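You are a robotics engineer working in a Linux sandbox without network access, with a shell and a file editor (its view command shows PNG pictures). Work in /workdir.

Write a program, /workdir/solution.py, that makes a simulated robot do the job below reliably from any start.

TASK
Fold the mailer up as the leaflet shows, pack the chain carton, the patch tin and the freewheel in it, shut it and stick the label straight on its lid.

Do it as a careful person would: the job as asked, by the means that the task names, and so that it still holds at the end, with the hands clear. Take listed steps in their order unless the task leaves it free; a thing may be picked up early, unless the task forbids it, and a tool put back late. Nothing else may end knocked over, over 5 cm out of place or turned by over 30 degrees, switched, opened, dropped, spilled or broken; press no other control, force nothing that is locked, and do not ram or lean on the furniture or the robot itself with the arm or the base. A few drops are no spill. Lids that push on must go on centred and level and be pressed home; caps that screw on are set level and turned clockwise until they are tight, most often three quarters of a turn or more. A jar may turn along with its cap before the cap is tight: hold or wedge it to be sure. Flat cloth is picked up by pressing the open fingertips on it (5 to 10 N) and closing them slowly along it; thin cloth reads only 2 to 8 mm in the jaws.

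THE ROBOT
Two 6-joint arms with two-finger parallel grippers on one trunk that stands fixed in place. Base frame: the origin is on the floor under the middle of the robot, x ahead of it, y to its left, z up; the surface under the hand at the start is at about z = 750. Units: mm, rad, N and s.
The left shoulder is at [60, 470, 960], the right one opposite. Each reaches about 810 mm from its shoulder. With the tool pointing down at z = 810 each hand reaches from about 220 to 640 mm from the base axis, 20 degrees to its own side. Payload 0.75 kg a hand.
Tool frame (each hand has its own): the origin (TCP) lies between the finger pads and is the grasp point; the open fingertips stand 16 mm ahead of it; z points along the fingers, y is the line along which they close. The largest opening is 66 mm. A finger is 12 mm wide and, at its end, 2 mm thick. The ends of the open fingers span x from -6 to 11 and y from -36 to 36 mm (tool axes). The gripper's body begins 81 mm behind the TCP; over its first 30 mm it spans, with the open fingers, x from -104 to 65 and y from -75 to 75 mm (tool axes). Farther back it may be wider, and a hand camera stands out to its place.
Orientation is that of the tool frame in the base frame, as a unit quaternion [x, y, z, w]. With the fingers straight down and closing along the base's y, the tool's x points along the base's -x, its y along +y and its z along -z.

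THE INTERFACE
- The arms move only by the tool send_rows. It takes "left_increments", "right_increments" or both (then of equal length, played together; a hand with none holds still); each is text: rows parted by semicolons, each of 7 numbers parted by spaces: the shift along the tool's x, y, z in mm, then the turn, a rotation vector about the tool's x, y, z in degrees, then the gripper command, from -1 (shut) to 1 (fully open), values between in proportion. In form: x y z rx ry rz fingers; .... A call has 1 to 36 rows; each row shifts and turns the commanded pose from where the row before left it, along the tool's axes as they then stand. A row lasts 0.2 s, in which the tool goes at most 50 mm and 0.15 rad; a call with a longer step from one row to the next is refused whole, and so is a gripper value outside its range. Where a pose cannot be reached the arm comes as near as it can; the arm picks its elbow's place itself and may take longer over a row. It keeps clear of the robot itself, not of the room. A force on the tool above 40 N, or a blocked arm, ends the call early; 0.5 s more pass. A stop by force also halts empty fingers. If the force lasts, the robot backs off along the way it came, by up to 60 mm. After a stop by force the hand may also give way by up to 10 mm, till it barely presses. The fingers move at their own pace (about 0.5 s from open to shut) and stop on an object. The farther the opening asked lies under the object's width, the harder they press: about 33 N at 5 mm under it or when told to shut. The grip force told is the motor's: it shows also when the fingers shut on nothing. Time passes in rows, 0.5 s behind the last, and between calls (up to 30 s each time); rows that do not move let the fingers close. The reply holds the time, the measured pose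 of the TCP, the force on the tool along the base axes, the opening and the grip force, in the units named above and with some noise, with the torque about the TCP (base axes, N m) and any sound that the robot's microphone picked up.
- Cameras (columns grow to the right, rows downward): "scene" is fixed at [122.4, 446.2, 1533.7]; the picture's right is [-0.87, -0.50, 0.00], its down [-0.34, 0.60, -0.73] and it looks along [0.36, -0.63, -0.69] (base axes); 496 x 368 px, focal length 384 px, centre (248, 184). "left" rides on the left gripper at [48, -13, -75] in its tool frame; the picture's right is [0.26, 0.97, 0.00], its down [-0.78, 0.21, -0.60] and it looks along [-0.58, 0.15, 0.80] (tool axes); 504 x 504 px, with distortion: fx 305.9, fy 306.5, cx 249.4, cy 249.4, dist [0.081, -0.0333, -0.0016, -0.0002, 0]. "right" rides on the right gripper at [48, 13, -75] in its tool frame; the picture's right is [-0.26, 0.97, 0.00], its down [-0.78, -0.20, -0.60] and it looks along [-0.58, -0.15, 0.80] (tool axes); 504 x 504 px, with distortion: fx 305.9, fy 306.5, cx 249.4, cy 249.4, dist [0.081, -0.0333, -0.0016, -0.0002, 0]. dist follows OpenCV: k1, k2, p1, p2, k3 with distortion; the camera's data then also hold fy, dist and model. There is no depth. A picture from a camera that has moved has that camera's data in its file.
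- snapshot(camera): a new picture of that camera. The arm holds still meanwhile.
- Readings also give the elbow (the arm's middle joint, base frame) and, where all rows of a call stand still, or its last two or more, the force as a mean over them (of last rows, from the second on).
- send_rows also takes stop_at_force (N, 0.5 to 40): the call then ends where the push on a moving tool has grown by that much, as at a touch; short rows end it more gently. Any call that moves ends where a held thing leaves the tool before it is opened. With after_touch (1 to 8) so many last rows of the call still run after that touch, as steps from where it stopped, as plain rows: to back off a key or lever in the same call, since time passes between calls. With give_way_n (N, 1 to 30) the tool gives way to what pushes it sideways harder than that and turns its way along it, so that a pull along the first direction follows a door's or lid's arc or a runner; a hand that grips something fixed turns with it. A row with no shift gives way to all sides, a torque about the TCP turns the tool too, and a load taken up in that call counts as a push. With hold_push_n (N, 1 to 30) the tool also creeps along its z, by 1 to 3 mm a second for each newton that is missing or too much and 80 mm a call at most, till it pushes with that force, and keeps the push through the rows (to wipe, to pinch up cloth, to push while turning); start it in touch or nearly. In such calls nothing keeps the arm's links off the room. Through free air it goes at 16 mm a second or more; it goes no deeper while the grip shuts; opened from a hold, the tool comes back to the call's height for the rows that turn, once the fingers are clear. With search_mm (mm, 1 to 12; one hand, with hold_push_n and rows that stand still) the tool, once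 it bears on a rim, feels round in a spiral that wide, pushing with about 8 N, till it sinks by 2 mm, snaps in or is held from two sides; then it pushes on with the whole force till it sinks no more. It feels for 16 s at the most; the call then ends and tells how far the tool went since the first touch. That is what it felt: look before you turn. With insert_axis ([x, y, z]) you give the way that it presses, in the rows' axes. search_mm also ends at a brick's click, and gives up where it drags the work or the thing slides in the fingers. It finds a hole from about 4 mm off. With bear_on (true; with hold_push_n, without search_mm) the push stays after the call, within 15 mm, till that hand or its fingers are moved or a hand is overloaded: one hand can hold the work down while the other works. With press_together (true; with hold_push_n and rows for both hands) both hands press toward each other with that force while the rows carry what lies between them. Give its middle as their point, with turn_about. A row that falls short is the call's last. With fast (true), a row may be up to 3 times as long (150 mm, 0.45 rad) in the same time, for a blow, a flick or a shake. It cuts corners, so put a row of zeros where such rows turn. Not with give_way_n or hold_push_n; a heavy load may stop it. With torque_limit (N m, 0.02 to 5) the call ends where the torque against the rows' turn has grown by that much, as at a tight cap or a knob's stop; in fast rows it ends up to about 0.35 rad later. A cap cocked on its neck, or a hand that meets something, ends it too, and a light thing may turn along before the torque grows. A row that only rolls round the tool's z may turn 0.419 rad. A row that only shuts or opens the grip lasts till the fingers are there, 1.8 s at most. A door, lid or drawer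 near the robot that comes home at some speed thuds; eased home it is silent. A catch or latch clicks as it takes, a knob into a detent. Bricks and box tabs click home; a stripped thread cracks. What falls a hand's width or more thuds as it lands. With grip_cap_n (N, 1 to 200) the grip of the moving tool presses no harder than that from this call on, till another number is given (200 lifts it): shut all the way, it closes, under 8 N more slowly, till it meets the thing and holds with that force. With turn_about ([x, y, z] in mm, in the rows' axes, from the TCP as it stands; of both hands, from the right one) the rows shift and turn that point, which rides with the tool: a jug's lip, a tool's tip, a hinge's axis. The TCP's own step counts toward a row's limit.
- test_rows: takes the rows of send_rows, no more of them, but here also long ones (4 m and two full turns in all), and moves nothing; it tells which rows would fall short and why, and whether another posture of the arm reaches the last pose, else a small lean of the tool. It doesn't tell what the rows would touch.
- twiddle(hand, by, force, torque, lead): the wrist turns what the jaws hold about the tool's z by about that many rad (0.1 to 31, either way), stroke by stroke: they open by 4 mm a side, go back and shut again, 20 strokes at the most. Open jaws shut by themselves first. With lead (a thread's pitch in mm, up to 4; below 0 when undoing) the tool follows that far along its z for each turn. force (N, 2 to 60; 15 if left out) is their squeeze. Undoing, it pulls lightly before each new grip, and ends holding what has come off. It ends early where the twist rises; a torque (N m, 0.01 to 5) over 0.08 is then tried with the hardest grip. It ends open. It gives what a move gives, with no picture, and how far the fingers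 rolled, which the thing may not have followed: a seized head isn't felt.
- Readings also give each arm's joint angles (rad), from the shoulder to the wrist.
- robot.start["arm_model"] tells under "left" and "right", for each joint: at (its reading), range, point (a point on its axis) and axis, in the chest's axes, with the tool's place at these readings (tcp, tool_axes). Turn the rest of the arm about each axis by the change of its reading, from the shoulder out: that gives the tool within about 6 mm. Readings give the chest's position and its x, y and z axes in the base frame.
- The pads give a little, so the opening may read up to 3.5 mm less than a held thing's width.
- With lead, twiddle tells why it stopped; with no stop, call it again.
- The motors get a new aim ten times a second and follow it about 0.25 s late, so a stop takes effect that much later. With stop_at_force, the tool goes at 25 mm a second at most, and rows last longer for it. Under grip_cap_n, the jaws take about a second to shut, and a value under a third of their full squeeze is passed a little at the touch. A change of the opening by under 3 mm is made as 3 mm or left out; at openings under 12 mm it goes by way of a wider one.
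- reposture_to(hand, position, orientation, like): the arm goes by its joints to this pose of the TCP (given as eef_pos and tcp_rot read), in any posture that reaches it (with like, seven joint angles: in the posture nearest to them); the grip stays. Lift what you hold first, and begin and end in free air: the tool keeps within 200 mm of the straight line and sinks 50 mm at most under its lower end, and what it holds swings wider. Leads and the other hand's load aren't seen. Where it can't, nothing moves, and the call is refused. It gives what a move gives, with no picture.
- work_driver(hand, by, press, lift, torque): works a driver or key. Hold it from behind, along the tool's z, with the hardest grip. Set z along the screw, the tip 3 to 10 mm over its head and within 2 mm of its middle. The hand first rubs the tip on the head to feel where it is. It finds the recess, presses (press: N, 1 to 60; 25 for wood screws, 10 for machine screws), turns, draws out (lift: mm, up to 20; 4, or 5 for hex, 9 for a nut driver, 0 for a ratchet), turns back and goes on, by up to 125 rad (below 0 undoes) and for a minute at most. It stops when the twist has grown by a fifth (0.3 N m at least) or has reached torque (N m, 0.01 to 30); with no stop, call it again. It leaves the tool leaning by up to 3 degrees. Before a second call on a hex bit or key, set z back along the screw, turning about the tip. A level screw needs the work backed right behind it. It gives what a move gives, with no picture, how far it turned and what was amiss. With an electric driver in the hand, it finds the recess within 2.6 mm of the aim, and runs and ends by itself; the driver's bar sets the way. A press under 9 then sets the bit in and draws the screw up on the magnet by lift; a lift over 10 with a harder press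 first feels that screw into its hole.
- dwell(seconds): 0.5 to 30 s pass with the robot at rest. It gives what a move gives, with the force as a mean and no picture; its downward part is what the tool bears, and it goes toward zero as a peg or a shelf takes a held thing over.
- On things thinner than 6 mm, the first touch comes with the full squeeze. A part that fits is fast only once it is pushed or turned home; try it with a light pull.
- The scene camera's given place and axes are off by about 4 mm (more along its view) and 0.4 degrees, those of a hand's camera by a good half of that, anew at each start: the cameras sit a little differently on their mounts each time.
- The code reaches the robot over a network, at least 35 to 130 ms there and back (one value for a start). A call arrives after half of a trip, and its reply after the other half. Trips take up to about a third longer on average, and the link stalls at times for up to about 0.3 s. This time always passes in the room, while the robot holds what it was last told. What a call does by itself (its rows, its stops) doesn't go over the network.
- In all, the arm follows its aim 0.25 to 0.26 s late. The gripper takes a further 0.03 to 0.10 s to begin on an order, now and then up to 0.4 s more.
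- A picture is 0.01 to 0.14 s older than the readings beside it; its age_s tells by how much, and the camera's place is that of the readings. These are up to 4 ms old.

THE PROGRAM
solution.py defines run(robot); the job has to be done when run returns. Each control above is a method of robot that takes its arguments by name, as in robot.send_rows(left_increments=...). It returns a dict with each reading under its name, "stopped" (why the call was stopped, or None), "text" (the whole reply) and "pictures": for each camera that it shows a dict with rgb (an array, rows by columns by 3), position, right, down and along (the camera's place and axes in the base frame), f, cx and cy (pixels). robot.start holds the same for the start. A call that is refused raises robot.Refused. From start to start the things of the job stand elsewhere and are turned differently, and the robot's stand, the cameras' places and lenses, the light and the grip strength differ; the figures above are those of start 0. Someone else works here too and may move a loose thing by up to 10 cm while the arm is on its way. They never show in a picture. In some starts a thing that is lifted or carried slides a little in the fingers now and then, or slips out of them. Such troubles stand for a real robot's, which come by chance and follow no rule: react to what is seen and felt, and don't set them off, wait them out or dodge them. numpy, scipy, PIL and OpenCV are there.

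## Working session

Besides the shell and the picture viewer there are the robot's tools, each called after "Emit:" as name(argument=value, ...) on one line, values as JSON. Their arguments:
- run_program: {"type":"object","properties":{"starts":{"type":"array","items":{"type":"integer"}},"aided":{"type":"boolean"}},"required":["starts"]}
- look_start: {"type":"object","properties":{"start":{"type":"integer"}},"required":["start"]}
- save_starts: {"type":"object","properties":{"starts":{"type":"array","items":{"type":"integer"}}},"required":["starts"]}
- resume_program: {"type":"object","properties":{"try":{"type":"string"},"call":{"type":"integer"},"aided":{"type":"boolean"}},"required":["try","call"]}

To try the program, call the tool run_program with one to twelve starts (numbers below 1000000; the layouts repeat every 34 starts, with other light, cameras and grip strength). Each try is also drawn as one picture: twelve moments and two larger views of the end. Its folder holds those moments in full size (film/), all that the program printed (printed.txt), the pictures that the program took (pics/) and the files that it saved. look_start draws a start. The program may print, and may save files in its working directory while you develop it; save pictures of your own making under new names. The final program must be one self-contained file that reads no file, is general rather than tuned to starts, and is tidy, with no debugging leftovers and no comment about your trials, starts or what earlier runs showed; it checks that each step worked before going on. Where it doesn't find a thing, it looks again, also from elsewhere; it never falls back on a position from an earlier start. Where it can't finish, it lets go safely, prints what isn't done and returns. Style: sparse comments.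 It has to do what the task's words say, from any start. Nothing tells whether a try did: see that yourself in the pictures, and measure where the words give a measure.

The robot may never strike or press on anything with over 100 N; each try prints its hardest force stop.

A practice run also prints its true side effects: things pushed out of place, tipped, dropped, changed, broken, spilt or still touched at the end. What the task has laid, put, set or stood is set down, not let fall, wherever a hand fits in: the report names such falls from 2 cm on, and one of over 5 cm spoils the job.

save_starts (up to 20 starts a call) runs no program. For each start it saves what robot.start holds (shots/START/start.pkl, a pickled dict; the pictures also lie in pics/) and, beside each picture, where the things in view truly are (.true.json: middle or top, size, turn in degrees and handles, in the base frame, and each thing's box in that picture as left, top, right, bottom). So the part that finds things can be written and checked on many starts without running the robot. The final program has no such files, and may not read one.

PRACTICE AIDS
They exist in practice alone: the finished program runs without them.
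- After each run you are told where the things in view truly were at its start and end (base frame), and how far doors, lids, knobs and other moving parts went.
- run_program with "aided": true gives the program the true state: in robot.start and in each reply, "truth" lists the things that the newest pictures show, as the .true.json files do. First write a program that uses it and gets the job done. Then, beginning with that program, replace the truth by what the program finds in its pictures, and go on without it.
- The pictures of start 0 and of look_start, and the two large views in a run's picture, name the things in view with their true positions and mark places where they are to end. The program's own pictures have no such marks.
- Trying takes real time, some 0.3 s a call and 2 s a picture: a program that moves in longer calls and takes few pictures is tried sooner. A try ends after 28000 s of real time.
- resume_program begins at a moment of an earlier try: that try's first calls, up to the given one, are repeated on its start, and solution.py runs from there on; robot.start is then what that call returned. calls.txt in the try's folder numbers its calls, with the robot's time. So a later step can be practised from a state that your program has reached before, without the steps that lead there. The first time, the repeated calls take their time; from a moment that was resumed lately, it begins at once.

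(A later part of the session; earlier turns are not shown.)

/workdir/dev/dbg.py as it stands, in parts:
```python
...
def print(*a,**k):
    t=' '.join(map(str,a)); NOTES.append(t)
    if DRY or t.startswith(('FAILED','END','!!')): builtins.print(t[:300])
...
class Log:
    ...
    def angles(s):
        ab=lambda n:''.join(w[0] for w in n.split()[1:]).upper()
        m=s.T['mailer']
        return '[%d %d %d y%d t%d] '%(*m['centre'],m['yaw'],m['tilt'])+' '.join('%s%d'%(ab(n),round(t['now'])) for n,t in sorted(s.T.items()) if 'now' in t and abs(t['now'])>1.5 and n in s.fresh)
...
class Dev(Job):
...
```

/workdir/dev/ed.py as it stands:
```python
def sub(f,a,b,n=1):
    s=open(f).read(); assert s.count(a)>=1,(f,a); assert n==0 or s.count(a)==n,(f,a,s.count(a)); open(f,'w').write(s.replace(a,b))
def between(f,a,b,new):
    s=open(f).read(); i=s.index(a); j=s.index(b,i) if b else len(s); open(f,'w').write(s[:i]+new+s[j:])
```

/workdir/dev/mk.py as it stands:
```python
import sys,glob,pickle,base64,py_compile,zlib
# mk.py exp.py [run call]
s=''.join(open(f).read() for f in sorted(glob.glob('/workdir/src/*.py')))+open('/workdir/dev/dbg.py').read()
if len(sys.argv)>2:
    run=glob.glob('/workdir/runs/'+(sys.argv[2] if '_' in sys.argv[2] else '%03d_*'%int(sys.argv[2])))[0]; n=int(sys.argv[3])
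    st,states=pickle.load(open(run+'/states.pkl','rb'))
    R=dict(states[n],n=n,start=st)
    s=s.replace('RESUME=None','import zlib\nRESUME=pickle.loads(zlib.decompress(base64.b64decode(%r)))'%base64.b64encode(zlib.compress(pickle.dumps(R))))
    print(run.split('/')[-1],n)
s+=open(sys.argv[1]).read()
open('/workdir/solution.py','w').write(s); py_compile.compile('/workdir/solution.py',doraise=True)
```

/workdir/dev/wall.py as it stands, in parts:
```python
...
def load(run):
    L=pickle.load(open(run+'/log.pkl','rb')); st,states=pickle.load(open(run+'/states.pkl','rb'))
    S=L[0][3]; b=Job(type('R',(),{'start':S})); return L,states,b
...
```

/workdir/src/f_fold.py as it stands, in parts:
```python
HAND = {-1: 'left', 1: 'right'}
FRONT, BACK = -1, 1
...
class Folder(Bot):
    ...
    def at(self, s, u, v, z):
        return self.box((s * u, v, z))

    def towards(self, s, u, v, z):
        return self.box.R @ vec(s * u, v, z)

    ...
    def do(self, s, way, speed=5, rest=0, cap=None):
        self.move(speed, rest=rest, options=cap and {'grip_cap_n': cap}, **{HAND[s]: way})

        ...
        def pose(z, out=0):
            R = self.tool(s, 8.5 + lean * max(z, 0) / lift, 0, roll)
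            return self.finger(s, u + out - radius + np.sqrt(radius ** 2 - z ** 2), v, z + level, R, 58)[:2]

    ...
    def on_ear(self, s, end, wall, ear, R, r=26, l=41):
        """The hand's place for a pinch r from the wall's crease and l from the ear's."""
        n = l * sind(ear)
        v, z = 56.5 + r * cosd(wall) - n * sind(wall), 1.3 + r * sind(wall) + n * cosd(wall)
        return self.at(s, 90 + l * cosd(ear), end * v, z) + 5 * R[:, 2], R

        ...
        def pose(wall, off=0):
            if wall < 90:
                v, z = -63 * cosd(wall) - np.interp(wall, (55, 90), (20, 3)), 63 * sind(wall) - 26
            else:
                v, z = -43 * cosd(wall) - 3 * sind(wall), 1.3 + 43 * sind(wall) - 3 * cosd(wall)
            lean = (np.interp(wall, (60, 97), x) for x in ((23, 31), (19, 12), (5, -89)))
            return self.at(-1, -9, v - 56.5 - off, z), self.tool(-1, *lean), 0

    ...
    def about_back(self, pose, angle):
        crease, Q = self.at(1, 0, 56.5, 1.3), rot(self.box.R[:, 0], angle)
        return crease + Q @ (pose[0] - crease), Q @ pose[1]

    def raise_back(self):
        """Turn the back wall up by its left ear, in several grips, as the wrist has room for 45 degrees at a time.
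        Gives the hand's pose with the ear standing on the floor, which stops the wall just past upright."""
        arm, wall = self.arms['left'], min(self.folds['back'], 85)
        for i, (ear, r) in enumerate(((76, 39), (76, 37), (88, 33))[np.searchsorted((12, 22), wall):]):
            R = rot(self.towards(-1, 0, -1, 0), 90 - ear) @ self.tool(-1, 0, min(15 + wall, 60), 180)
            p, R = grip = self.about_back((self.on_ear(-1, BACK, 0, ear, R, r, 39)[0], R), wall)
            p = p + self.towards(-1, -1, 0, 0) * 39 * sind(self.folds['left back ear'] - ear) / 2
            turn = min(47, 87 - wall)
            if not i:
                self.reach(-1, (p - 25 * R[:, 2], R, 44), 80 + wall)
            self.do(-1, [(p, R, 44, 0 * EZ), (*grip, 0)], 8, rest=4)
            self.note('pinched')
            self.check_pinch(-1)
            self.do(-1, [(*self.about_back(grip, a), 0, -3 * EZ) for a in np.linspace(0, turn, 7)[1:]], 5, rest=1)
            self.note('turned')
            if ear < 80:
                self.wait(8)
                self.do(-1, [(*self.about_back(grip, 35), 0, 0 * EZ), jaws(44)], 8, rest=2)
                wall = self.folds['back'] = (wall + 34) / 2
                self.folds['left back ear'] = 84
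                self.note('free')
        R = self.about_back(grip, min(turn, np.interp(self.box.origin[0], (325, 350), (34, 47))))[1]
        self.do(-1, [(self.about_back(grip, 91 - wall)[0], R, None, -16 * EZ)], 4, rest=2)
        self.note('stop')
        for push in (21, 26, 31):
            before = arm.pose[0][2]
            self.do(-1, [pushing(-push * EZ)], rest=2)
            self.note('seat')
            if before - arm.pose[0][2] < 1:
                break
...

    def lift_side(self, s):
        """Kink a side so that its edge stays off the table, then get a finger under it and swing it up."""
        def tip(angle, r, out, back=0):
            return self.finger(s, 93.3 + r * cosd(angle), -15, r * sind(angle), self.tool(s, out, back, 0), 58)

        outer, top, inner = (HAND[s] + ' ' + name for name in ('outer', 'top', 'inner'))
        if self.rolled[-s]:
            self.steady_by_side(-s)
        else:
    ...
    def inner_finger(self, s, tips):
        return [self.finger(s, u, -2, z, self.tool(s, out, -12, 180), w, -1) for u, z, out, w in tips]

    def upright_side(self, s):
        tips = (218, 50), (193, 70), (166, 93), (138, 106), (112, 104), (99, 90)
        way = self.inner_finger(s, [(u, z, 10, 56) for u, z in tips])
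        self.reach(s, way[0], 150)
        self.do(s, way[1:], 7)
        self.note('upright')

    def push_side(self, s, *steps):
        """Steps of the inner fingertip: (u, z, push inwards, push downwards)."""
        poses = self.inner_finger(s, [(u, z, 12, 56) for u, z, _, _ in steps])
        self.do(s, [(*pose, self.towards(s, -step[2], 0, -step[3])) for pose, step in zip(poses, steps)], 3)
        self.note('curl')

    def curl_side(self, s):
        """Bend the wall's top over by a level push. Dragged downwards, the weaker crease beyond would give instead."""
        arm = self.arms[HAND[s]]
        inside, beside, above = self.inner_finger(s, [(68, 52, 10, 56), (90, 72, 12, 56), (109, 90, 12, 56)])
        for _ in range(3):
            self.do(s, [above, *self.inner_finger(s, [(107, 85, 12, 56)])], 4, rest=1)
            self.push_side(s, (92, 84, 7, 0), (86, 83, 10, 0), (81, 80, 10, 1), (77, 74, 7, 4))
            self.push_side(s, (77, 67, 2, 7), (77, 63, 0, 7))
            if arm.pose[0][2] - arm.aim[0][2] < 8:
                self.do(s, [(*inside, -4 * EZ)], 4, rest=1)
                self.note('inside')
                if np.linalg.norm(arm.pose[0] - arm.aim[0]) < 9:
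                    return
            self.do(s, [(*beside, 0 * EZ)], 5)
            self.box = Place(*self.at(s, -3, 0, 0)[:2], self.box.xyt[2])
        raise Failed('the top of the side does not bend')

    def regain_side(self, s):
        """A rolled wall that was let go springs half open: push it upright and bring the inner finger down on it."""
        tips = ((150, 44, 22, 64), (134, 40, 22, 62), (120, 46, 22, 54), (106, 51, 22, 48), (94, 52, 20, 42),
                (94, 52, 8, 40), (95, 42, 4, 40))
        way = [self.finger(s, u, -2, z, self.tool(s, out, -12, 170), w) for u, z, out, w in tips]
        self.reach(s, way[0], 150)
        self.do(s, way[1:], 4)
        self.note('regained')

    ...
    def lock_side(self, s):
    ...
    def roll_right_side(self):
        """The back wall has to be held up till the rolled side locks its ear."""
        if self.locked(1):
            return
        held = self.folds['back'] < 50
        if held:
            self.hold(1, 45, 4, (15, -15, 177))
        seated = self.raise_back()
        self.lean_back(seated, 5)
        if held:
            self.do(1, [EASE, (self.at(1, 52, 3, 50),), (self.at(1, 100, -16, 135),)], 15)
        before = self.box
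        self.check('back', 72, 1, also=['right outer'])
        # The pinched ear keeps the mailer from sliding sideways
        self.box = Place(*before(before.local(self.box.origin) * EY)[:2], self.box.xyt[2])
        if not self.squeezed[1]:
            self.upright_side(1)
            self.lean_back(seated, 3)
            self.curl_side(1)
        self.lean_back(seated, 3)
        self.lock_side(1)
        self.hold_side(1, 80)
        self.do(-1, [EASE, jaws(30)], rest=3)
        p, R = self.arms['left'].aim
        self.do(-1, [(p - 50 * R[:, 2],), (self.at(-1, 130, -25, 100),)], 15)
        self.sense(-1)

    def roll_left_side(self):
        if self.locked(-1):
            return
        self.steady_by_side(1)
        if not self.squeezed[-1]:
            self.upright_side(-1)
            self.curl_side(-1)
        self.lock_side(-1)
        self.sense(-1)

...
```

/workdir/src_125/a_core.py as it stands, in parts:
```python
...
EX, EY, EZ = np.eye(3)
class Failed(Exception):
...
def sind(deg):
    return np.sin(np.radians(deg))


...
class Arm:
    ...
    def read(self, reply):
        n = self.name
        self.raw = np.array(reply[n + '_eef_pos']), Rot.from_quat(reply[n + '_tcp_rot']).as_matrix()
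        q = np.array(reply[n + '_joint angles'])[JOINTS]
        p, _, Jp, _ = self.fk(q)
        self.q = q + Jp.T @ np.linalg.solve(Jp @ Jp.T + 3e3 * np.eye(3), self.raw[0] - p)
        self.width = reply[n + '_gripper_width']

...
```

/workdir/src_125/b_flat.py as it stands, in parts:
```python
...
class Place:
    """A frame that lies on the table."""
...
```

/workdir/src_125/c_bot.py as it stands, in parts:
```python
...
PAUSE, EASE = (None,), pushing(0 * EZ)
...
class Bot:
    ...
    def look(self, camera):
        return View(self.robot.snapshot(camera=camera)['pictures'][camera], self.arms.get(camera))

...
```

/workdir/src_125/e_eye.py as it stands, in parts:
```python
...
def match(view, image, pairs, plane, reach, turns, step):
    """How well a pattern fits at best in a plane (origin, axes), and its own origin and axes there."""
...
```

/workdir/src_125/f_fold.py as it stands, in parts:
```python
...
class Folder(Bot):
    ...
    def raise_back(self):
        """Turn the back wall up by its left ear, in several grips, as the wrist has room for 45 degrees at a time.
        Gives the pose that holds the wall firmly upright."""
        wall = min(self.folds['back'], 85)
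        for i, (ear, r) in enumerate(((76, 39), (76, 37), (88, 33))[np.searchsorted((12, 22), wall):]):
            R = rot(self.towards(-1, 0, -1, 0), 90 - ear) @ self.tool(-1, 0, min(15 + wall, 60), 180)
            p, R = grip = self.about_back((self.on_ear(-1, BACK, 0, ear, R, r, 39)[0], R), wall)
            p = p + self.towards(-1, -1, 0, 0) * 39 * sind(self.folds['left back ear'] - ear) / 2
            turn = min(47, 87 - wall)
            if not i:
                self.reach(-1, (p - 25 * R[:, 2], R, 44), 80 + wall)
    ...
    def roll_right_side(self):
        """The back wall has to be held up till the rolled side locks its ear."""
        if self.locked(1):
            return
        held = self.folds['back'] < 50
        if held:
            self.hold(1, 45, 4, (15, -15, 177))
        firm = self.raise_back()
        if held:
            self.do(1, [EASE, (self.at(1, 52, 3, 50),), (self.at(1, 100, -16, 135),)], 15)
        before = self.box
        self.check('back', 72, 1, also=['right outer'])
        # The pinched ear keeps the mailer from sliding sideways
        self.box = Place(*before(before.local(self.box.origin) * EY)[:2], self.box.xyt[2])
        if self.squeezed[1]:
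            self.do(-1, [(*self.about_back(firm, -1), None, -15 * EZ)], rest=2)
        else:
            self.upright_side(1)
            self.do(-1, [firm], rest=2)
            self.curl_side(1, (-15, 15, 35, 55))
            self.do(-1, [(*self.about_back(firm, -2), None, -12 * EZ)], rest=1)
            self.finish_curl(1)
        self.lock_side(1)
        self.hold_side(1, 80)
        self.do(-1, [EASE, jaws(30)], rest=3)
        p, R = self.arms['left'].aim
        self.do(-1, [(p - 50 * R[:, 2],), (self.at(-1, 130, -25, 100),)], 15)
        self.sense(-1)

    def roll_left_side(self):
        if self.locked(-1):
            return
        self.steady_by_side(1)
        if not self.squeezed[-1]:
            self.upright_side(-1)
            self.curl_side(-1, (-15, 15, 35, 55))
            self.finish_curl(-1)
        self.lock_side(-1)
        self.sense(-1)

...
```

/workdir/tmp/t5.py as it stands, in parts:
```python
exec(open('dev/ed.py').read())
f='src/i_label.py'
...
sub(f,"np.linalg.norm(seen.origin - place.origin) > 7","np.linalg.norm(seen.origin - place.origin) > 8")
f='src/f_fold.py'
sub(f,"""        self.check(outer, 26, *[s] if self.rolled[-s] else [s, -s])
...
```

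```bash
cd /workdir && cp src_125/f_fold.py src/f_fold.py && python - <<'E'
exec(open('dev/ed.py').read())
f='src/f_fold.py'
sub(f,'''        Gives the pose that holds the wall firmly upright."""''','''        The last grip keeps clear of the front ear. Gives the step that holds the wall at its stop, just past upright."""''')
sub(f,'''        for i, (ear, r) in enumerate(((76, 39), (76, 37), (88, 33))[np.searchsorted((12, 22), wall):]):''',
'''        for i, (ear, r, l) in enumerate(((76, 39, 39), (76, 37, 39), (88, 40, 30))[np.searchsorted((12, 22), wall):]):''')
sub(f,"self.on_ear(-1, BACK, 0, ear, R, r, 39)[0]","self.on_ear(-1, BACK, 0, ear, R, r, l)[0]")
sub(f,"* 39 * sind(self.folds['left back ear'] - ear) / 2","* l * sind(self.folds['left back ear'] - ear) / 2")
between(f,"        R = self.about_back(grip, min(turn, np.interp","    def lift_side",'''        R = self.about_back(grip, min(turn, np.interp(self.box.origin[0], (315, 340), (34, 47))))[1]
        firm = self.about_back(grip, 92 - wall)[0], R, None, -19 * EZ
        self.do(-1, [firm], 4, rest=2)
        self.note('stop')
        return firm

    def ease_back(self, angle):
        """Let the back wall off its stop by an angle. The joints have friction, so go by the hand's height."""
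        arm = self.arms['left']
        p, R = self.about_back(arm.pose, -angle)
        aim = p
        for _ in range(5):
            self.do(-1, [(aim, R, None, -8 * EZ)], rest=2)
            self.note('eased')
            miss = p[2] - arm.pose[0][2]
            if abs(miss) < .6:
                break
            aim = aim + 1.3 * miss * EZ
        self.folds['back'] = 92 - angle

''')
between(f,"    def curl_side","    def regain_side",'''    def push_side(self, s, *steps):
        """Steps of the inner fingertip: (u, z, push inwards, push downwards)."""
        poses = self.inner_finger(s, [(u, z, 12, 56) for u, z, _, _ in steps])
        self.do(s, [(*pose, self.towards(s, -step[2], 0, -step[3])) for pose, step in zip(poses, steps)], 3)
        self.note('curl')

    def curl_side(self, s):
        """Bend the wall's top over by a level push. Dragged downwards, the weaker crease beyond would give instead."""
        self.do(s, self.inner_finger(s, [(109, 90, 12, 56), (107, 85, 12, 56)]), 4, rest=1)
        self.push_side(s, (92, 84, 7, 0), (86, 83, 10, 0), (81, 80, 10, 1), (77, 74, 7, 4))

    def finish_curl(self, s):
        """A finger that lags is stuck on the unbent wall, and goes again a little further in."""
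        arm = self.arms[HAND[s]]
        inside, beside = self.inner_finger(s, [(68, 52, 10, 56), (90, 74, 12, 56)])
        for _ in range(3):
            self.push_side(s, (77, 67, 2, 7), (77, 63, 0, 7))
            if arm.pose[0][2] - arm.aim[0][2] < 8:
                self.do(s, [(*inside, -4 * EZ)], 4, rest=1)
                self.note('inside')
                if np.linalg.norm(arm.pose[0] - arm.aim[0]) < 10:
                    return
            self.do(s, [(*beside, 0 * EZ)], 5)
            self.box = Place(*self.at(s, -3, 0, 0)[:2], self.box.xyt[2])
            self.curl_side(s)
        raise Failed('the top of the side does not bend')

''')
sub(f,'''        firm = self.raise_back()
''','''        firm = self.raise_back()
        self.ease_back(6)
''')
between(f,"        if self.squeezed[1]:\n            self.do(-1, [(*self.about_back(firm","        self.lock_side(1)",'''        if self.squeezed[1]:
            self.do(-1, [firm], rest=2)
            self.ease_back(2)
        else:
            self.upright_side(1)
            self.do(-1, [firm], rest=2)
            self.note('stop')
            self.curl_side(1)
            self.ease_back(3)
            self.finish_curl(1)
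''')
sub(f,'''            self.curl_side(-1, (-15, 15, 35, 55))
''','''            self.curl_side(-1)
''')
E
cat > dev/e70.py <<'E'
QUIET=()
_note=Dev.note
def note(b,tag,hands=None):
    robot=b.robot
    if tag in ('stop','eased','upright','curl','inside','squeezed','push'):
        b.look('scene'); a=b.arms[b.last]
        builtins.print(robot.n,tag,'z%.1f e%.1f F%.0f'%(a.pose[0][2]-750,a.pose[0][2]-a.aim[0][2],b.reply[b.last+'_force'][2]),re.sub(r' [LF]\w+| R[BF]E\w+|\[\d+ ','',robot.angles()),'B%.1f'%robot.T['mailer back wall']['now'],b.clicks)
    _note(b,tag,hands)
Dev.note=note
@guarded
def run(b,robot,V):
    b.clicks=0
    b.roll_right_side()
E
for r in 261 256 266; do grep -nE '^[0-9]+ (==|pinched)' runs/123_start$r/notes.txt | grep -B1 pinched | head -2 | cut -c1-100; done; cat runs/123_start261/calls.txt | sed -n 236,250p | cut -c1-100
```

```text
52:244 == t698 v2 s0.19 err [-1.5 -1.1 -0.4] RI-5 | [347 -27 751 y-91 t0] LBE102 LFE92 RBE102 RFE91 
53:248 pinched l [-99.3  94.7  34.8] e[-1.   0.5  0.4] F[11 12  0] w2 [348 -26 751 y-91 t0] FW85 LBE
49:237 == t663 v2 s0.20 err [-0.2 -1.4  0.6] RF+5 RO-10 RT+19 | [356 -34 752 y-91 t0] FW90 LFE91 RBE
51:241 pinched l [-97.7  97.5  37.6] e[0.6 3.3 3.1] F[12 15 -1] w2 [356 -35 751 y-91 t0] FW90 LBE76 
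48:217 == t609 v2 s0.18 err [-1.  -1.  -0.8]  | [348 -32 751 y-87 t0] LBE102 LFE90 RBE102 RFE92 RIW8
49:221 pinched l [-98.5  96.1  35.3] e[-0.2  1.9  0.9] F[ 7 10  0] w2 [348 -32 751 y-87 t0] FW88 LBE
236 669.3 s send_rows
237 675.8 s send_rows
238 682.7 s send_rows
239 687.4 s dwell
240 691.6 s send_rows
241 698.5 s send_rows
242 698.7 s snapshot
243 698.8 s snapshot
244 699.6 s snapshot
245 705.6 s send_rows
246 707.6 s send_rows
247 712.1 s send_rows
248 714.8 s send_rows
249 718.1 s send_rows
250 726.8 s dwell
```

```bash
cd /workdir && python dev/mk.py dev/e70.py 123_start261 244
```

```text
123_start261 244
```

Emit:
resume_program(try="123_start261", call=244, aided=true)

```text
start 261: the program ran to its end; ended at 830 s after 64 calls; force stops 0; side effects: spares box left back ear is still touched; spares box right inner is still touched; picture: runs/129_start261/film.png
truly, at the start (base frame, mm): mailer middle [353.0, -85.0, 751.0], turned -101.0 degrees; chain carton middle [570.0, 89.0, 759.0], turned -40.0 degrees; mailer inside top [357.0, -86.0, 753.0], turned -101.0 degrees; patch tin middle [257.0, 144.0, 758.0], turned -96.0 degrees; freewheel middle [290.0, 233.0, 758.0], turned -175.0 degrees; label middle [588.0, -486.0, 825.0], turned -78.0 degrees; mailer left front ear middle [290.0, 44.0, 751.0], turned to -0.0 degrees (shut 90.0, open 0.0); mailer left outer wall middle [377.0, 37.0, 751.0], turned to -0.0 degrees (shut 90.0, open 0.0); mailer left wall top middle [384.0, 72.0, 751.0], turned to 0.0 degrees (shut 90.0, open 0.0); mailer right outer wall middle [329.0, -208.0, 751.0], turned to -0.0 degrees (shut 90.0, open 0.0); mailer right front ear middle [246.0, -182.0, 751.0], turned to -0.0 degrees (shut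 90.0, open 0.0); mailer left inner wall middle [390.0, 105.0, 751.0], turned to 0.0 degrees (shut 90.0, open 0.0); mailer right wall top middle [323.0, -242.0, 751.0], turned to 0.0 degrees (shut 90.0, open 0.0); mailer front wall middle [267.0, -69.0, 751.0], turned to 0.0 degrees (shut 90.0, open 0.0); mailer right inner wall middle [316.0, -276.0, 751.0], turned to 0.0 degrees (shut 90.0, open 0.0); mailer right back ear middle [416.0, -215.0, 751.0], turned to 0.0 degrees (shut 90.0, open 0.0)
truly, at the end (base frame, mm): mailer middle [348.0, -19.0, 753.0], turned -89.0 degrees; chain carton middle [483.0, 291.0, 759.0], turned -1.0 degrees; mailer inside top [352.0, -19.0, 755.0], turned -89.0 degrees; patch tin middle [297.0, 249.0, 758.0], turned -80.0 degrees; freewheel middle [596.0, 278.0, 758.0], turned 127.0 degrees; label middle [588.0, -486.0, 825.0], turned -78.0 degrees; mailer right wall top middle [348.0, -121.0, 817.0], turned to 66.9 degrees (shut 90.0, open 0.0); mailer left back ear middle [383.0, 72.0, 788.0], turned to 87.7 degrees (shut 90.0, open 0.0); mailer right inner wall middle [348.0, -88.0, 824.0], turned to 24.9 degrees (shut 90.0, open 0.0); mailer right outer wall middle [349.0, -119.0, 784.0], turned to 79.3 degrees (shut 90.0, open 0.0); mailer right front ear middle [314.0, -110.0, 785.0], turned to 90.7 degrees (shut 90.0, open 0.0); mailer left front ear middle [312.0, 69.0, 785.0], turned to 91.5 degrees (shut 90.0, open 0.0); mailer left outer wall middle [347.0, 106.0, 753.0], turned to 0.2 degrees (shut 90.0, open 0.0); mailer right back ear middle [385.0, -110.0, 788.0], turned to 87.3 degrees (shut 90.0, open 0.0); mailer left lid wing middle [419.0, 87.0, 872.0], turned to 0.6 degrees (shut 90.0, open 0.0); mailer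 left wall top middle [346.0, 140.0, 753.0], turned to 0.2 degrees (shut 90.0, open 0.0)
truly, parts that move: mailer left front ear turns from 90 (shut) to 0 (open) degrees: -0 at the start, -59 to 154 on the way, 91.5 at the end; mailer left outer wall turns from 90 (shut) to 0 (open) degrees: -0 at the start, -0 to 0.8 on the way, 0.2 at the end; mailer left wall top turns from 90 (shut) to 0 (open) degrees: 0 at the start, -0.1 to 0.3 on the way, 0.2 at the end; mailer right outer wall turns from 90 (shut) to 0 (open) degrees: -0 at the start, -0.1 to 92 on the way, 79.3 at the end; mailer right front ear turns from 90 (shut) to 0 (open) degrees: -0 at the start, -58.1 to 152.1 on the way, 90.7 at the end; mailer left inner wall turns from 90 (shut) to 0 (open) degrees: 0 at the start, 0 to 0.1 on the way, 0 at the end; mailer right wall top turns from 90 (shut) to 0 (open) degrees: 0 at the start, -0.4 to 79.8 on the way, 66.9 at the end; mailer front wall turns from 90 (shut) to 0 (open) degrees: 0 at the start, 0 to 154.8 on the way, 84.7 at the end
259 stop z42.9 e5.7 F9 -26 751 y-90 t0] BW76 ROW49 B76.2 0
261 eased z43.9 e-0.9 F-3 -26 751 y-89 t0] BW72 ROW49 B71.9 0
263 eased z43.9 e-2.1 F-4 -25 751 y-89 t0] BW72 ROW49 B71.8 0
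265 eased z44.0 e-3.2 F-5 -25 751 y-89 t0] BW72 ROW49 B71.6 0
267 eased z44.2 e-4.0 F-6 -25 751 y-89 t0] BW71 ROW49 B71.4 0
277 upright z85.4 e0.2 F1 -23 754 y-89 t2] RIW17 ROW82 RWT5 B69.4 0
279 stop z41.5 e4.4 F25 -20 752 y-90 t0] RIW15 ROW81 RWT4 B69.4 0
282 curl z73.1 e4.9 F6 -20 751 y-90 t0] RIW26 ROW92 RWT35 B69.4 0
284 eased z40.2 e-0.3 F-2 -20 751 y-90 t0] RIW26 ROW92 RWT37 B69.4 0
286 curl z62.1 e4.9 F18 -20 752 y-90 t0] RIW25 ROW84 RWT75 B69.4 0
288 inside z62.0 e14.8 F19 -17 752 y-90 t0] RIW24 ROW91 RWT74 B69.4 0
292 curl z72.0 e3.8 F4 -17 752 y-91 t1] RIW16 ROW81 RWT64 B69.4 0
294 curl z62.4 e5.2 F13 -17 752 y-90 t1] RIW24 ROW76 RWT80 B69.4 0
296 inside z61.4 e14.3 F17 -16 753 y-91 t1] RIW24 ROW86 RWT78 B69.4 0
300 curl z70.6 e2.4 F4 -17 753 y-91 t2] RIW17 ROW80 RWT71 B69.4 0
302 curl z62.2 e4.9 F11 -17 753 y-91 t1] RIW26 ROW77 RWT79 B69.4 0
304 inside z59.3 e12.2 F16 -17 753 y-91 t1] RIW42 ROW84 RWT68 B69.4 0
308 curl z70.9 e2.7 F3 -19 753 y-89 t2] RIW25 ROW79 RWT67 B69.4 0
FAILED 308 the top of the side does not bend ['roll_right_side', 'finish_curl']
END 308 830.2 [348 -19 753 y-89 t2] LBE88 LFE92 RBE87 RFE91 RIW25 ROW79 RWT67
```

```bash
cd /workdir && cat > dev/rows.py <<'E'
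import pickle,numpy as np,sys,glob
np.set_printoptions(suppress=True,precision=2,linewidth=200)
d=glob.glob('/workdir/runs/'+sys.argv[1])[0]; a,b=int(sys.argv[2]),int(sys.argv[3]); h=sys.argv[4]
L=pickle.load(open(d+'/log.pkl','rb')); st,S=pickle.load(open(d+'/states.pkl','rb'))
from scipy.spatial.transform import Rotation as Rot
for n,name,k,r in L:
    if name=='snapshot' or not a<=n<=b: continue
    A=S.get(n,{}).get('arms',{}).get(h)
    z=Rot.from_quat(r[h+'_tcp_rot']).as_matrix()[:,2]
    print(n,name[:4],r[h+'_eef_pos'],'lean%.1f'%np.degrees(np.arctan2(z[0],-z[2])),r[h+'_force'],r[h+'_wrist_torque'],r[h+'_grasp_force'],'q',np.round(A['q'],2) if A else '','dq',np.round((A['q']-A['goal'])*1000).astype(int) if A else '',[l[:90] for l in r['text'].split('\n') if not l.startswith(('left','right','chest','clock'))])
E
python dev/rows.py '129_*' 254 286 left; python dev/rows.py '123_start261' 255 266 left;  python dev/rows.py '123_start266' 229 233 left
```

```text
254 dwel [381.4, 80.1, 810.0] lean31.3 [3.2, -3.1, -2.3] [0.08, 0.06, 0.07] 32.7 q [ 1.01  0.53  1.83 -0.86  0.45 -1.63] dq [-3 -8  6  3  0 -4] []
255 send [390.9, 77.8, 810.6] lean18.6 [-5.9, 6.5, 0.6] [-0.21, -0.16, -0.05] 0.0 q [ 0.92  0.56  1.69 -0.25  0.56 -2.24] dq [ 0 -1  5 -7 -5 -2] []
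256 send [427.4, 66.1, 809.9] lean-15.4 [-11.3, 10.8, 1.4] [-0.15, -0.3, 0.01] 33.3 q [ 0.76  1.03  0.74  0.19  1.56 -2.46] dq [-1 -7  7 -7 -6 -3] []
257 send [382.3, 68.3, 806.2] lean31.8 [6.4, -8.4, -2.8] [0.13, 0.12, 0.12] 32.3 q [ 1.07  0.62  1.64 -0.76  0.72 -1.59] dq [ -5  -3   1   7  -1 -12] []
258 send [374.5, 71.1, 804.2] lean32.4 [10.1, -8.6, 8.6] [0.14, -0.6, -0.06] 33.3 q [ 1.07  0.62  1.64 -0.76  0.72 -1.59] dq [-31  -2 -32  34   8 -69] []
260 send [377.6, 71.4, 806.1] lean25.9 [-0.5, 0.5, -3.4] [-0.24, 0.01, -0.26] 32.8 q [ 1.09  0.61  1.68 -0.8   0.71 -1.53] dq [  46   -2   62 -212  -27  224] []
262 send [377.5, 71.5, 806.1] lean25.8 [1.4, -4.3, -4.3] [-0.23, 0.06, -0.23] 33.1 q [ 1.04  0.61  1.63 -0.58  0.73 -1.76] dq [ 0  0  7  3 -8 -4] []
264 send [377.3, 71.7, 806.2] lean25.6 [1.7, -2.8, -5.2] [-0.29, 0.07, -0.25] 32.8 q [ 1.04  0.61  1.63 -0.58  0.73 -1.76] dq [ 0  2  7  4 -9 -6] []
266 send [376.9, 72.0, 806.5] lean25.5 [-0.5, -2.3, -6.4] [-0.32, 0.08, -0.28] 33.3 q [ 1.04  0.61  1.63 -0.58  0.73 -1.77] dq [  0   4   7   5 -10  -4] []
268 send [377.3, 73.0, 807.1] lean25.5 [0.8, -2.2, -2.6] [-0.16, 0.15, 0.0] 33.2 q [ 1.04  0.61  1.63 -0.57  0.73 -1.77] dq [  0   3   6  10  -6 -10] []
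269 send [377.8, 73.3, 808.1] lean25.5 [1.3, -3.2, -2.9] [-0.11, 0.16, -0.03] 32.8 q [ 1.04  0.61  1.63 -0.57  0.74 -1.77] dq [-1  2  6 12 -1 -6] []
271 send [378.2, 73.2, 808.6] lean25.6 [0.6, -3.2, -2.0] [-0.15, 0.15, 0.01] 33.1 q [ 1.04  0.61  1.63 -0.57  0.74 -1.77] dq [-3  0  6 12 -1 -6] []
273 send [378.4, 73.2, 809.0] lean25.6 [1.6, -2.5, -2.8] [-0.1, 0.12, 0.01] 33.0 q [ 1.04  0.61  1.63 -0.57  0.74 -1.77] dq [-3 -1  5 12  0 -6] []
275 send [378.6, 73.2, 810.0] lean25.6 [0.8, -1.9, -1.5] [-0.04, 0.16, -0.04] 33.2 q [ 1.04  0.6   1.63 -0.57  0.74 -1.77] dq [-3 -1  5 12  0 -6] []
276 send [379.3, 73.5, 810.7] lean25.6 [1.2, -1.7, -0.9] [-0.05, 0.14, 0.0] 32.5 q [ 1.04  0.6   1.63 -0.57  0.74 -1.77] dq [-3 -3  5 10  1 -6] []
278 send [371.1, 73.8, 803.0] lean31.9 [-0.3, 3.9, 24.8] [0.18, -0.48, 0.33] 33.1 q [ 1.04  0.6   1.63 -0.57  0.74 -1.77] dq [ -67  -25  -50  222   27 -249] []
280 send [370.1, 73.8, 802.2] lean31.8 [-0.6, 5.0, 24.3] [0.18, -0.49, 0.35] 32.8 q [ 1.09  0.61  1.68 -0.78  0.72 -1.52] dq [-12 -15   9  11   9   1] []
281 send [369.0, 73.8, 800.9] lean31.7 [-0.7, 3.8, 23.3] [0.27, -0.47, 0.34] 33.0 q [ 1.09  0.61  1.69 -0.78  0.72 -1.52] dq [-10 -15  11  11   9   1] []
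283 send [370.4, 74.9, 802.2] lean28.5 [0.7, -2.1, -1.8] [-0.1, -0.01, -0.21] 32.8 q [ 1.09  0.61  1.69 -0.78  0.72 -1.52] dq [  23    2   27 -103   -7  110] []
285 send [370.5, 75.1, 802.4] lean28.5 [-0.2, -1.6, -3.5] [-0.04, -0.14, -0.15] 32.5 q [ 1.07  0.61  1.67 -0.68  0.73 -1.64] dq [ 0 -3  6  1 -3 -9] []
255 send [391.0, 77.4, 810.4] lean18.2 [-4.9, 6.1, 1.4] [-0.18, -0.17, -0.07] 0.0 q [ 0.92  0.56  1.68 -0.24  0.56 -2.25] dq [-2  1  2  6 -4 -9] []
256 send [417.4, 67.2, 814.8] lean-15.8 [-11.0, 10.4, 1.4] [-0.08, -0.28, 0.08] 33.4 q [ 0.77  0.99  0.82  0.2   1.53 -2.45] dq [-3 -2 -1 -5  3  1] []
257 send [371.5, 69.2, 803.0] lean32.0 [3.3, -7.5, 1.9] [0.17, 0.07, 0.17] 33.3 q [ 1.09  0.62  1.68 -0.78  0.72 -1.54] dq [-4 -6  6  1 -3 -2] []
258 send [363.3, 69.7, 795.6] lean32.4 [5.1, -3.4, 20.3] [0.05, -0.04, 0.12] 32.8 q [ 1.11  0.62  1.7  -0.82  0.7  -1.48] dq [ -8 -10   5  -3  -3  -5] []
259 send [366.2, 70.4, 798.8] lean26.9 [0.6, -1.6, 0.0] [-0.14, -0.08, -0.31] 32.8 q [ 1.07  0.61  1.66 -0.63  0.71 -1.68] dq [ -2  -3   5   6  -5 -12] []
260 send [365.8, 70.9, 799.1] lean26.7 [0.3, -1.1, -0.2] [-0.11, 0.07, -0.16] 33.2 q [ 1.07  0.61  1.66 -0.63  0.71 -1.68] dq [ -2  -3   5   6  -5 -12] []
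261 send [366.1, 70.9, 799.9] lean26.7 [0.5, -0.1, -0.5] [-0.06, 0.06, -0.15] 32.9 q [ 1.07  0.61  1.66 -0.62  0.72 -1.68] dq [ -3  -4   4  14  -1 -10] []
264 send [366.2, 71.0, 800.5] lean26.7 [-0.3, -1.1, -0.8] [-0.05, 0.1, -0.12] 33.1 q [ 1.07  0.61  1.66 -0.63  0.72 -1.68] dq [ -3  -5   3  13   1 -10] []
265 send [366.4, 71.1, 800.9] lean26.7 [-0.3, -1.0, 0.2] [0.0, 0.11, -0.09] 32.6 q [ 1.07  0.61  1.66 -0.62  0.72 -1.68] dq [-3 -7  2 14  4 -9] []
266 send [362.8, 73.0, 795.4] lean31.8 [3.7, -0.6, 23.1] [0.13, 0.81, 0.23] 32.9 q [ 1.07  0.61  1.66 -0.62  0.72 -1.68] dq [ -49  -21  -39  189   17 -204] []
229 send [413.2, 67.0, 813.0] lean-17.2 [-7.4, 7.2, 1.3] [0.07, -0.12, 0.04] 21.5 q [ 0.77  0.98  0.84  0.23  1.52 -2.39] dq [ 0  6 -7 -2  3  8] []
230 send [370.4, 72.9, 799.0] lean31.3 [5.4, -4.3, 2.0] [0.12, 0.12, 0.1] 20.9 q [ 1.1   0.64  1.64 -0.75  0.78 -1.49] dq [-3 -3 10 -7 -8  8] []
231 send [357.5, 72.5, 783.3] lean31.0 [4.0, -5.8, 14.1] [0.2, 0.06, 0.04] 21.2 q [ 1.12  0.67  1.66 -0.77  0.77 -1.44] dq [ 1 13  1 -2  0  4] []
232 send [356.7, 71.7, 783.2] lean25.5 [-5.5, 4.6, 8.0] [-0.13, -0.28, -0.17] 20.6 q [ 1.09  0.66  1.62 -0.61  0.78 -1.61] dq [ 6  8  1 -2 -2  3] []
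233 send [356.6, 71.3, 783.2] lean25.4 [-4.3, 3.9, 8.2] [-0.18, -0.15, -0.13] 21.5 q [ 1.09  0.66  1.62 -0.61  0.78 -1.61] dq [ 6  8  1 -2 -2  3] []
```

```bash
cd /workdir && python - <<'E'
import pickle,glob,re
out=[]
for d in sorted(glob.glob('runs/12[13]_*')):
    l=next((l for l in open(d+'/notes.txt') if re.match(r'\d+ stop l',l)),None)
    if not l: continue
    n=int(l.split()[0]); L=pickle.load(open(d+'/log.pkl','rb'))
    r=next(x[3] for x in L if x[0]==n); r0=next(x[3] for x in L if x[0]==n-1)
    out.append((int(re.search(r'BW(\d+)',l).group(1)),d[-3:],r['left_grasp_force'],r['left_force'][2],r['left_wrist_torque'][1],r0['left_wrist_torque'][1]))
for o in sorted(out): print(*o)
E
```

```text
80 256 31.3 19.8 -0.57 0.25
82 261 32.8 20.3 -0.04 0.07
83 216 32.8 18.1 -0.55 0.03
83 257 27.7 18.7 -0.08 0.1
83 260 33.2 19.2 -0.1 0.13
84 265 20.1 19.4 -0.02 0.24
86 258 32.8 18.4 -0.05 0.21
86 259 23.2 20.4 0.22 0.17
87 217 21.5 20.9 0.43 0.03
87 221 26.6 16.1 -0.23 0.27
87 262 33.2 20.3 0.28 0.22
88 264 31.4 21.8 -0.14 0.14
89 236 30.7 20.1 -0.32 0.09
90 215 23.7 21.1 -0.14 0.15
92 204 29.7 13.8 -0.38 0.17
92 213 23.3 17.1 0.05 0.17
92 218 22.4 17.2 -0.01 0.22
92 219 32.9 16.3 0.07 0.13
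92 232 32.9 19.9 -0.18 0.36
92 237 30.7 14.3 0.11 0.05
92 254 27.6 18.1 -0.07 0.05
92 263 27.0 15.8 0.1 0.24
92 266 21.2 14.1 0.06 0.12
```

```bash
cd /workdir && python - <<'E'
exec(open('dev/ed.py').read())
f='src/f_fold.py'
sub(f,"(88, 40, 30)","(88, 41, 32)")
between(f,"        firm = self.about_back(grip, 92 - wall)","    def lift_side",'''        firm = self.about_back(grip, 92 - wall)[0], R, None, -18 * EZ
        # For the last of the way the ear turns between the fingers, which takes a lighter grip
        self.do(-1, [PAUSE, PAUSE, firm], 4, rest=2, cap=17)
        self.note('stop')
        return firm

    def ease_back(self, angle):
        """Let the back wall off its stop. An arm that sags has to be sent higher."""
        arm = self.arms['left']
        seated = arm.pose
        p, R = self.about_back(seated, -angle)
        for lift in (0, 3, 6, 9):
            self.do(-1, [(p + lift * EZ, R, None, -8 * EZ)], rest=2, cap=200)
            self.note('eased')
            if arm.pose[0][2] - seated[0][2] > angle / 5:
                break
        self.folds['back'] = 92 - angle

''')
E
sed -i "s/'z%.1f e%.1f F%.0f'%(a.pose\[0\]\[2\]-750,/'g%.0f z%.1f e%.1f F%.0f'%(b.reply['left_grasp_force'],a.pose[0][2]-750,/" dev/e70.py; python dev/mk.py dev/e70.py 123_start261 244
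```

```text
123_start261 244
```

Emit:
resume_program(try="123_start261", call=244, aided=true)

```text
start 261: the program ran to its end; ended at 821 s after 55 calls; force stops 0; side effects: spares box left back ear is still touched; spares box right inner is still touched; picture: runs/130_start261/film.png
truly, at the start (base frame, mm): mailer middle [353.0, -85.0, 751.0], turned -101.0 degrees; chain carton middle [570.0, 89.0, 759.0], turned -40.0 degrees; mailer inside top [357.0, -86.0, 753.0], turned -101.0 degrees; patch tin middle [257.0, 144.0, 758.0], turned -96.0 degrees; freewheel middle [290.0, 233.0, 758.0], turned -175.0 degrees; label middle [588.0, -486.0, 825.0], turned -78.0 degrees; mailer left front ear middle [290.0, 44.0, 751.0], turned to -0.0 degrees (shut 90.0, open 0.0); mailer left outer wall middle [377.0, 37.0, 751.0], turned to -0.0 degrees (shut 90.0, open 0.0); mailer left wall top middle [384.0, 72.0, 751.0], turned to 0.0 degrees (shut 90.0, open 0.0); mailer right outer wall middle [329.0, -208.0, 751.0], turned to -0.0 degrees (shut 90.0, open 0.0); mailer right front ear middle [246.0, -182.0, 751.0], turned to -0.0 degrees (shut 90.0, open 0.0); mailer left inner wall middle [390.0, 105.0, 751.0], turned to 0.0 degrees (shut 90.0, open 0.0); mailer right wall top middle [323.0, -242.0, 751.0], turned to 0.0 degrees (shut 90.0, open 0.0); mailer front wall middle [267.0, -69.0, 751.0], turned to 0.0 degrees (shut 90.0, open 0.0); mailer right inner wall middle [316.0, -276.0, 751.0], turned to 0.0 degrees (shut 90.0, open 0.0); mailer right back ear middle [416.0, -215.0, 751.0], turned to 0.0 degrees (shut 90.0, open 0.0)
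truly, at the end (base frame, mm): mailer middle [348.0, -19.0, 753.0], turned -89.0 degrees; chain carton middle [483.0, 291.0, 759.0], turned -1.0 degrees; mailer inside top [352.0, -19.0, 755.0], turned -89.0 degrees; patch tin middle [297.0, 249.0, 758.0], turned -80.0 degrees; freewheel middle [596.0, 278.0, 758.0], turned 127.0 degrees; label middle [588.0, -486.0, 825.0], turned -78.0 degrees; mailer right wall top middle [348.0, -122.0, 816.0], turned to 74.5 degrees (shut 90.0, open 0.0); mailer left back ear middle [380.0, 72.0, 786.0], turned to 87.3 degrees (shut 90.0, open 0.0); mailer right inner wall middle [348.0, -88.0, 822.0], turned to 18.3 degrees (shut 90.0, open 0.0); mailer right outer wall middle [349.0, -119.0, 784.0], turned to 78.8 degrees (shut 90.0, open 0.0); mailer left front ear middle [313.0, 69.0, 783.0], turned to 91.5 degrees (shut 90.0, open 0.0); mailer right front ear middle [316.0, -110.0, 783.0], turned to 88.5 degrees (shut 90.0, open 0.0); mailer left outer wall middle [346.0, 106.0, 753.0], turned to 0.3 degrees (shut 90.0, open 0.0); mailer right back ear middle [382.0, -109.0, 786.0], turned to 88.2 degrees (shut 90.0, open 0.0); mailer right lid wing middle [412.0, -124.0, 873.0], turned to 0.6 degrees (shut 90.0, open 0.0); mailer left lid wing middle [408.0, 87.0, 873.0], turned to 0.6 degrees (shut 90.0, open 0.0)
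truly, parts that move: mailer left front ear turns from 90 (shut) to 0 (open) degrees: -0 at the start, -0 to 91.6 on the way, 91.5 at the end; mailer left outer wall turns from 90 (shut) to 0 (open) degrees: -0 at the start, -0 to 0.3 on the way, 0.3 at the end; mailer left wall top turns from 90 (shut) to 0 (open) degrees: 0 at the start, 0 to 0.2 on the way, 0.2 at the end; mailer right outer wall turns from 90 (shut) to 0 (open) degrees: -0 at the start, -0 to 90.9 on the way, 78.8 at the end; mailer right front ear turns from 90 (shut) to 0 (open) degrees: -0 at the start, -0 to 111.6 on the way, 88.5 at the end; mailer left inner wall turns from 90 (shut) to 0 (open) degrees: 0 at the start, 0 to 0 on the way, 0 at the end; mailer right wall top turns from 90 (shut) to 0 (open) degrees: 0 at the start, 0 to 84.5 on the way, 74.5 at the end; mailer front wall turns from 90 (shut) to 0 (open) degrees: 0 at the start, 0 to 84.8 on the way, 84.8 at the end
259 stop g18 z40.6 e2.6 F6 -26 751 y-90 t0] BW85 ROW49 B84.7 0
261 eased g33 z42.7 e-0.6 F-3 -26 751 y-90 t0] BW79 ROW49 B79.4 0
268 upright g33 z85.5 e0.3 F1 -24 752 y-89 t1] RIW16 ROW83 RWT4 B78.4 0
270 stop g34 z39.5 e1.5 F22 -22 752 y-88 t0] RIW15 ROW83 RWT4 B78.4 0
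273 curl g33 z71.3 e3.1 F6 -22 751 y-89 t0] RIW24 ROW91 RWT44 B78.4 0
275 eased g33 z38.4 e-0.1 F-2 -21 751 y-89 t0] RIW23 ROW91 RWT46 B78.4 0
277 curl g33 z60.3 e3.0 F12 -20 752 y-89 t0] RIW23 ROW83 RWT84 B78.4 0
279 inside g33 z59.4 e12.2 F20 -18 752 y-89 t0] RIW22 ROW91 RWT82 B78.4 0
283 curl g33 z68.8 e0.6 F3 -18 753 y-90 t1] RIW17 ROW78 RWT76 B78.4 0
285 curl g32 z60.5 e3.3 F14 -18 753 y-90 t1] RIW25 ROW75 RWT84 B78.4 0
287 inside g33 z57.5 e10.4 F14 -18 753 y-90 t1] RIW26 ROW86 RWT82 B78.4 0
291 curl g33 z70.8 e2.6 F3 -20 753 y-89 t1] RIW16 ROW80 RWT72 B78.4 0
293 curl g33 z60.7 e3.4 F13 -19 753 y-89 t1] RIW24 ROW75 RWT84 B78.4 0
295 inside g33 z59.1 e12.0 F15 -17 753 y-89 t1] RIW31 ROW80 RWT79 B78.4 0
299 curl g33 z69.4 e1.2 F4 -19 753 y-89 t1] RIW18 ROW79 RWT74 B78.4 0
FAILED 299 the top of the side does not bend ['roll_right_side', 'finish_curl']
END 299 820.4 [348 -19 753 y-89 t1] LBE87 LFE92 RBE88 RFE88 RIW18 ROW79 RWT74
```

```bash
cd /workdir && python - <<'E'
import pickle,numpy as np,cv2,glob
d=glob.glob('/workdir/runs/130_*')[0]
L=pickle.load(open(d+'/log.pkl','rb'))
for n,name,k,r in L:
    if 258<=n<=281 and r.get('truth'):
        T={t['name']:t for t in r['truth']}
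        m=T.get('mailer'); 
        if not m: continue
        y=np.radians(m['yaw']); R=np.array([[np.cos(y),-np.sin(y),0],[np.sin(y),np.cos(y),0],[0,0,1]])
        o=''
        for nm in ('mailer right lid wing','mailer left lid wing','mailer right back ear','mailer right front ear','mailer right wall top'):
            if nm in T: o+=' %s%s%.0f'%(''.join(w[0] for w in nm.split()[1:]),((np.array(T[nm]['centre'])-m['centre'])@R).round().astype(int),T[nm]['now'])
        print(n,name[:4],o)
E
ls runs/130_start261/pics | head -80 | tr '\n' ' '
```

```text
258 send  llw[-106   67  118]1 rbe[84 35 33]102 rfe[ 91 -34  33]88
259 snap  llw[-106   67  118]1 rbe[84 35 33]102 rfe[ 91 -34  33]88
260 send  llw[-106   78  117]1 rbe[84 38 35]102 rfe[ 91 -34  33]88
261 snap  llw[-106   78  117]1 rbe[84 38 35]102 rfe[ 91 -34  33]88
262 send  rlw[105  79 116]1 llw[-106   79  116]1 rfe[ 90 -35  32]88 rwt[137   0  50]1
263 send  llw[-106   78  116]1
264 snap  llw[-106   78  116]1
265 snap  llw[-106   78  116]1
266 send  llw[-106   79  117]1 rwt[138   1  50]1
267 send  llw[-106   79  117]1 rbe[85 40 35]102 rfe[ 91 -34  32]88 rwt[102   0  66]4
268 snap  llw[-106   79  117]1 rbe[85 40 35]102 rfe[ 91 -34  32]88 rwt[102   0  66]4
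269 send  rlw[105  63 118]1 llw[-105   65  118]1 rfe[ 91 -35  32]88 rwt[102  -1  66]4
270 snap  rlw[105  62 118]1 llw[-105   64  118]1 rfe[ 91 -35  32]88 rwt[102  -1  66]4
271 send  rlw[105  60 118]1 llw[-106   59  118]1 rfe[ 91 -34  32]88 rwt[105   1  65]3
272 send  rlw[105  56 119]1 rbe[85 32 31]102 rfe[ 87 -35  33]95 rwt[90 -1 66]43
273 snap  rlw[105  56 119]1 rbe[85 32 31]102 rfe[ 87 -35  33]95 rwt[90 -1 66]44
274 send  rlw[105  62 119]1 rbe[85 34 32]102 rfe[ 87 -35  33]95 rwt[90  0 66]46
275 snap  rlw[105  62 119]1 rbe[85 34 32]102 rfe[ 87 -35  33]95 rwt[90  0 66]46
276 send  llw[-106   63  118]1 rbe[85 35 31]102 rfe[ 89 -34  32]92 rwt[98  1 63]84
277 snap  llw[-105   63  118]1 rbe[85 35 31]102 rfe[ 89 -34  32]92 rwt[98  1 63]84
278 send  rlw[106  59 118]1 rbe[79 35 30]118 rfe[ 88 -35  32]96 rwt[90 -1 63]82
279 snap  rlw[106  59 118]1 rbe[79 35 30]118 rfe[ 87 -35  32]97 rwt[90  0 63]82
280 send  rlw[106  59 119]1 llw[-105   59  119]1 rbe[85 33 32]102 rfe[ 91 -35  32]87 rwt[113  -1  62]68
281 send  rlw[105  59 120]1 llw[-106   59  120]1 rfe[ 90 -36  32]87 rwt[125  -1  57]53
292_scene.json 292_scene.png 308_scene.json 308_scene.png 310_scene.json 310_scene.png 313_right.json 313_right.png 314_scene.json 314_scene.png 317_scene.json 317_scene.png 319_scene.json 319_scene.png 322_scene.json 322_scene.png 324_scene.json 324_scene.png 326_scene.json 326_scene.png 328_scene.json 328_scene.png 332_scene.json 332_scene.png 334_scene.json 334_scene.png 336_scene.json 336_scene.png 340_scene.json 340_scene.png 342_scene.json 342_scene.png 344_scene.json 344_scene.png 348_scene.json 348_scene.png 
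```

```bash
cd /workdir && python - <<'E'
exec(open('dev/ed.py').read())
f='src/f_fold.py'
sub(f,"self.push_side(s, (77, 67, 2, 7), (77, 63, 0, 7))","self.push_side(s, (72, 67, 7, 5), (69, 59, 5, 6))")
sub(f,"self.do(s, [(*inside, -4 * EZ)], 4, rest=1)","self.do(s, [(*inside, self.towards(s, -2, 0, -4))], 4, rest=1)")
E
python dev/mk.py dev/e70.py 123_start261 244
```

```text
123_start261 244
```

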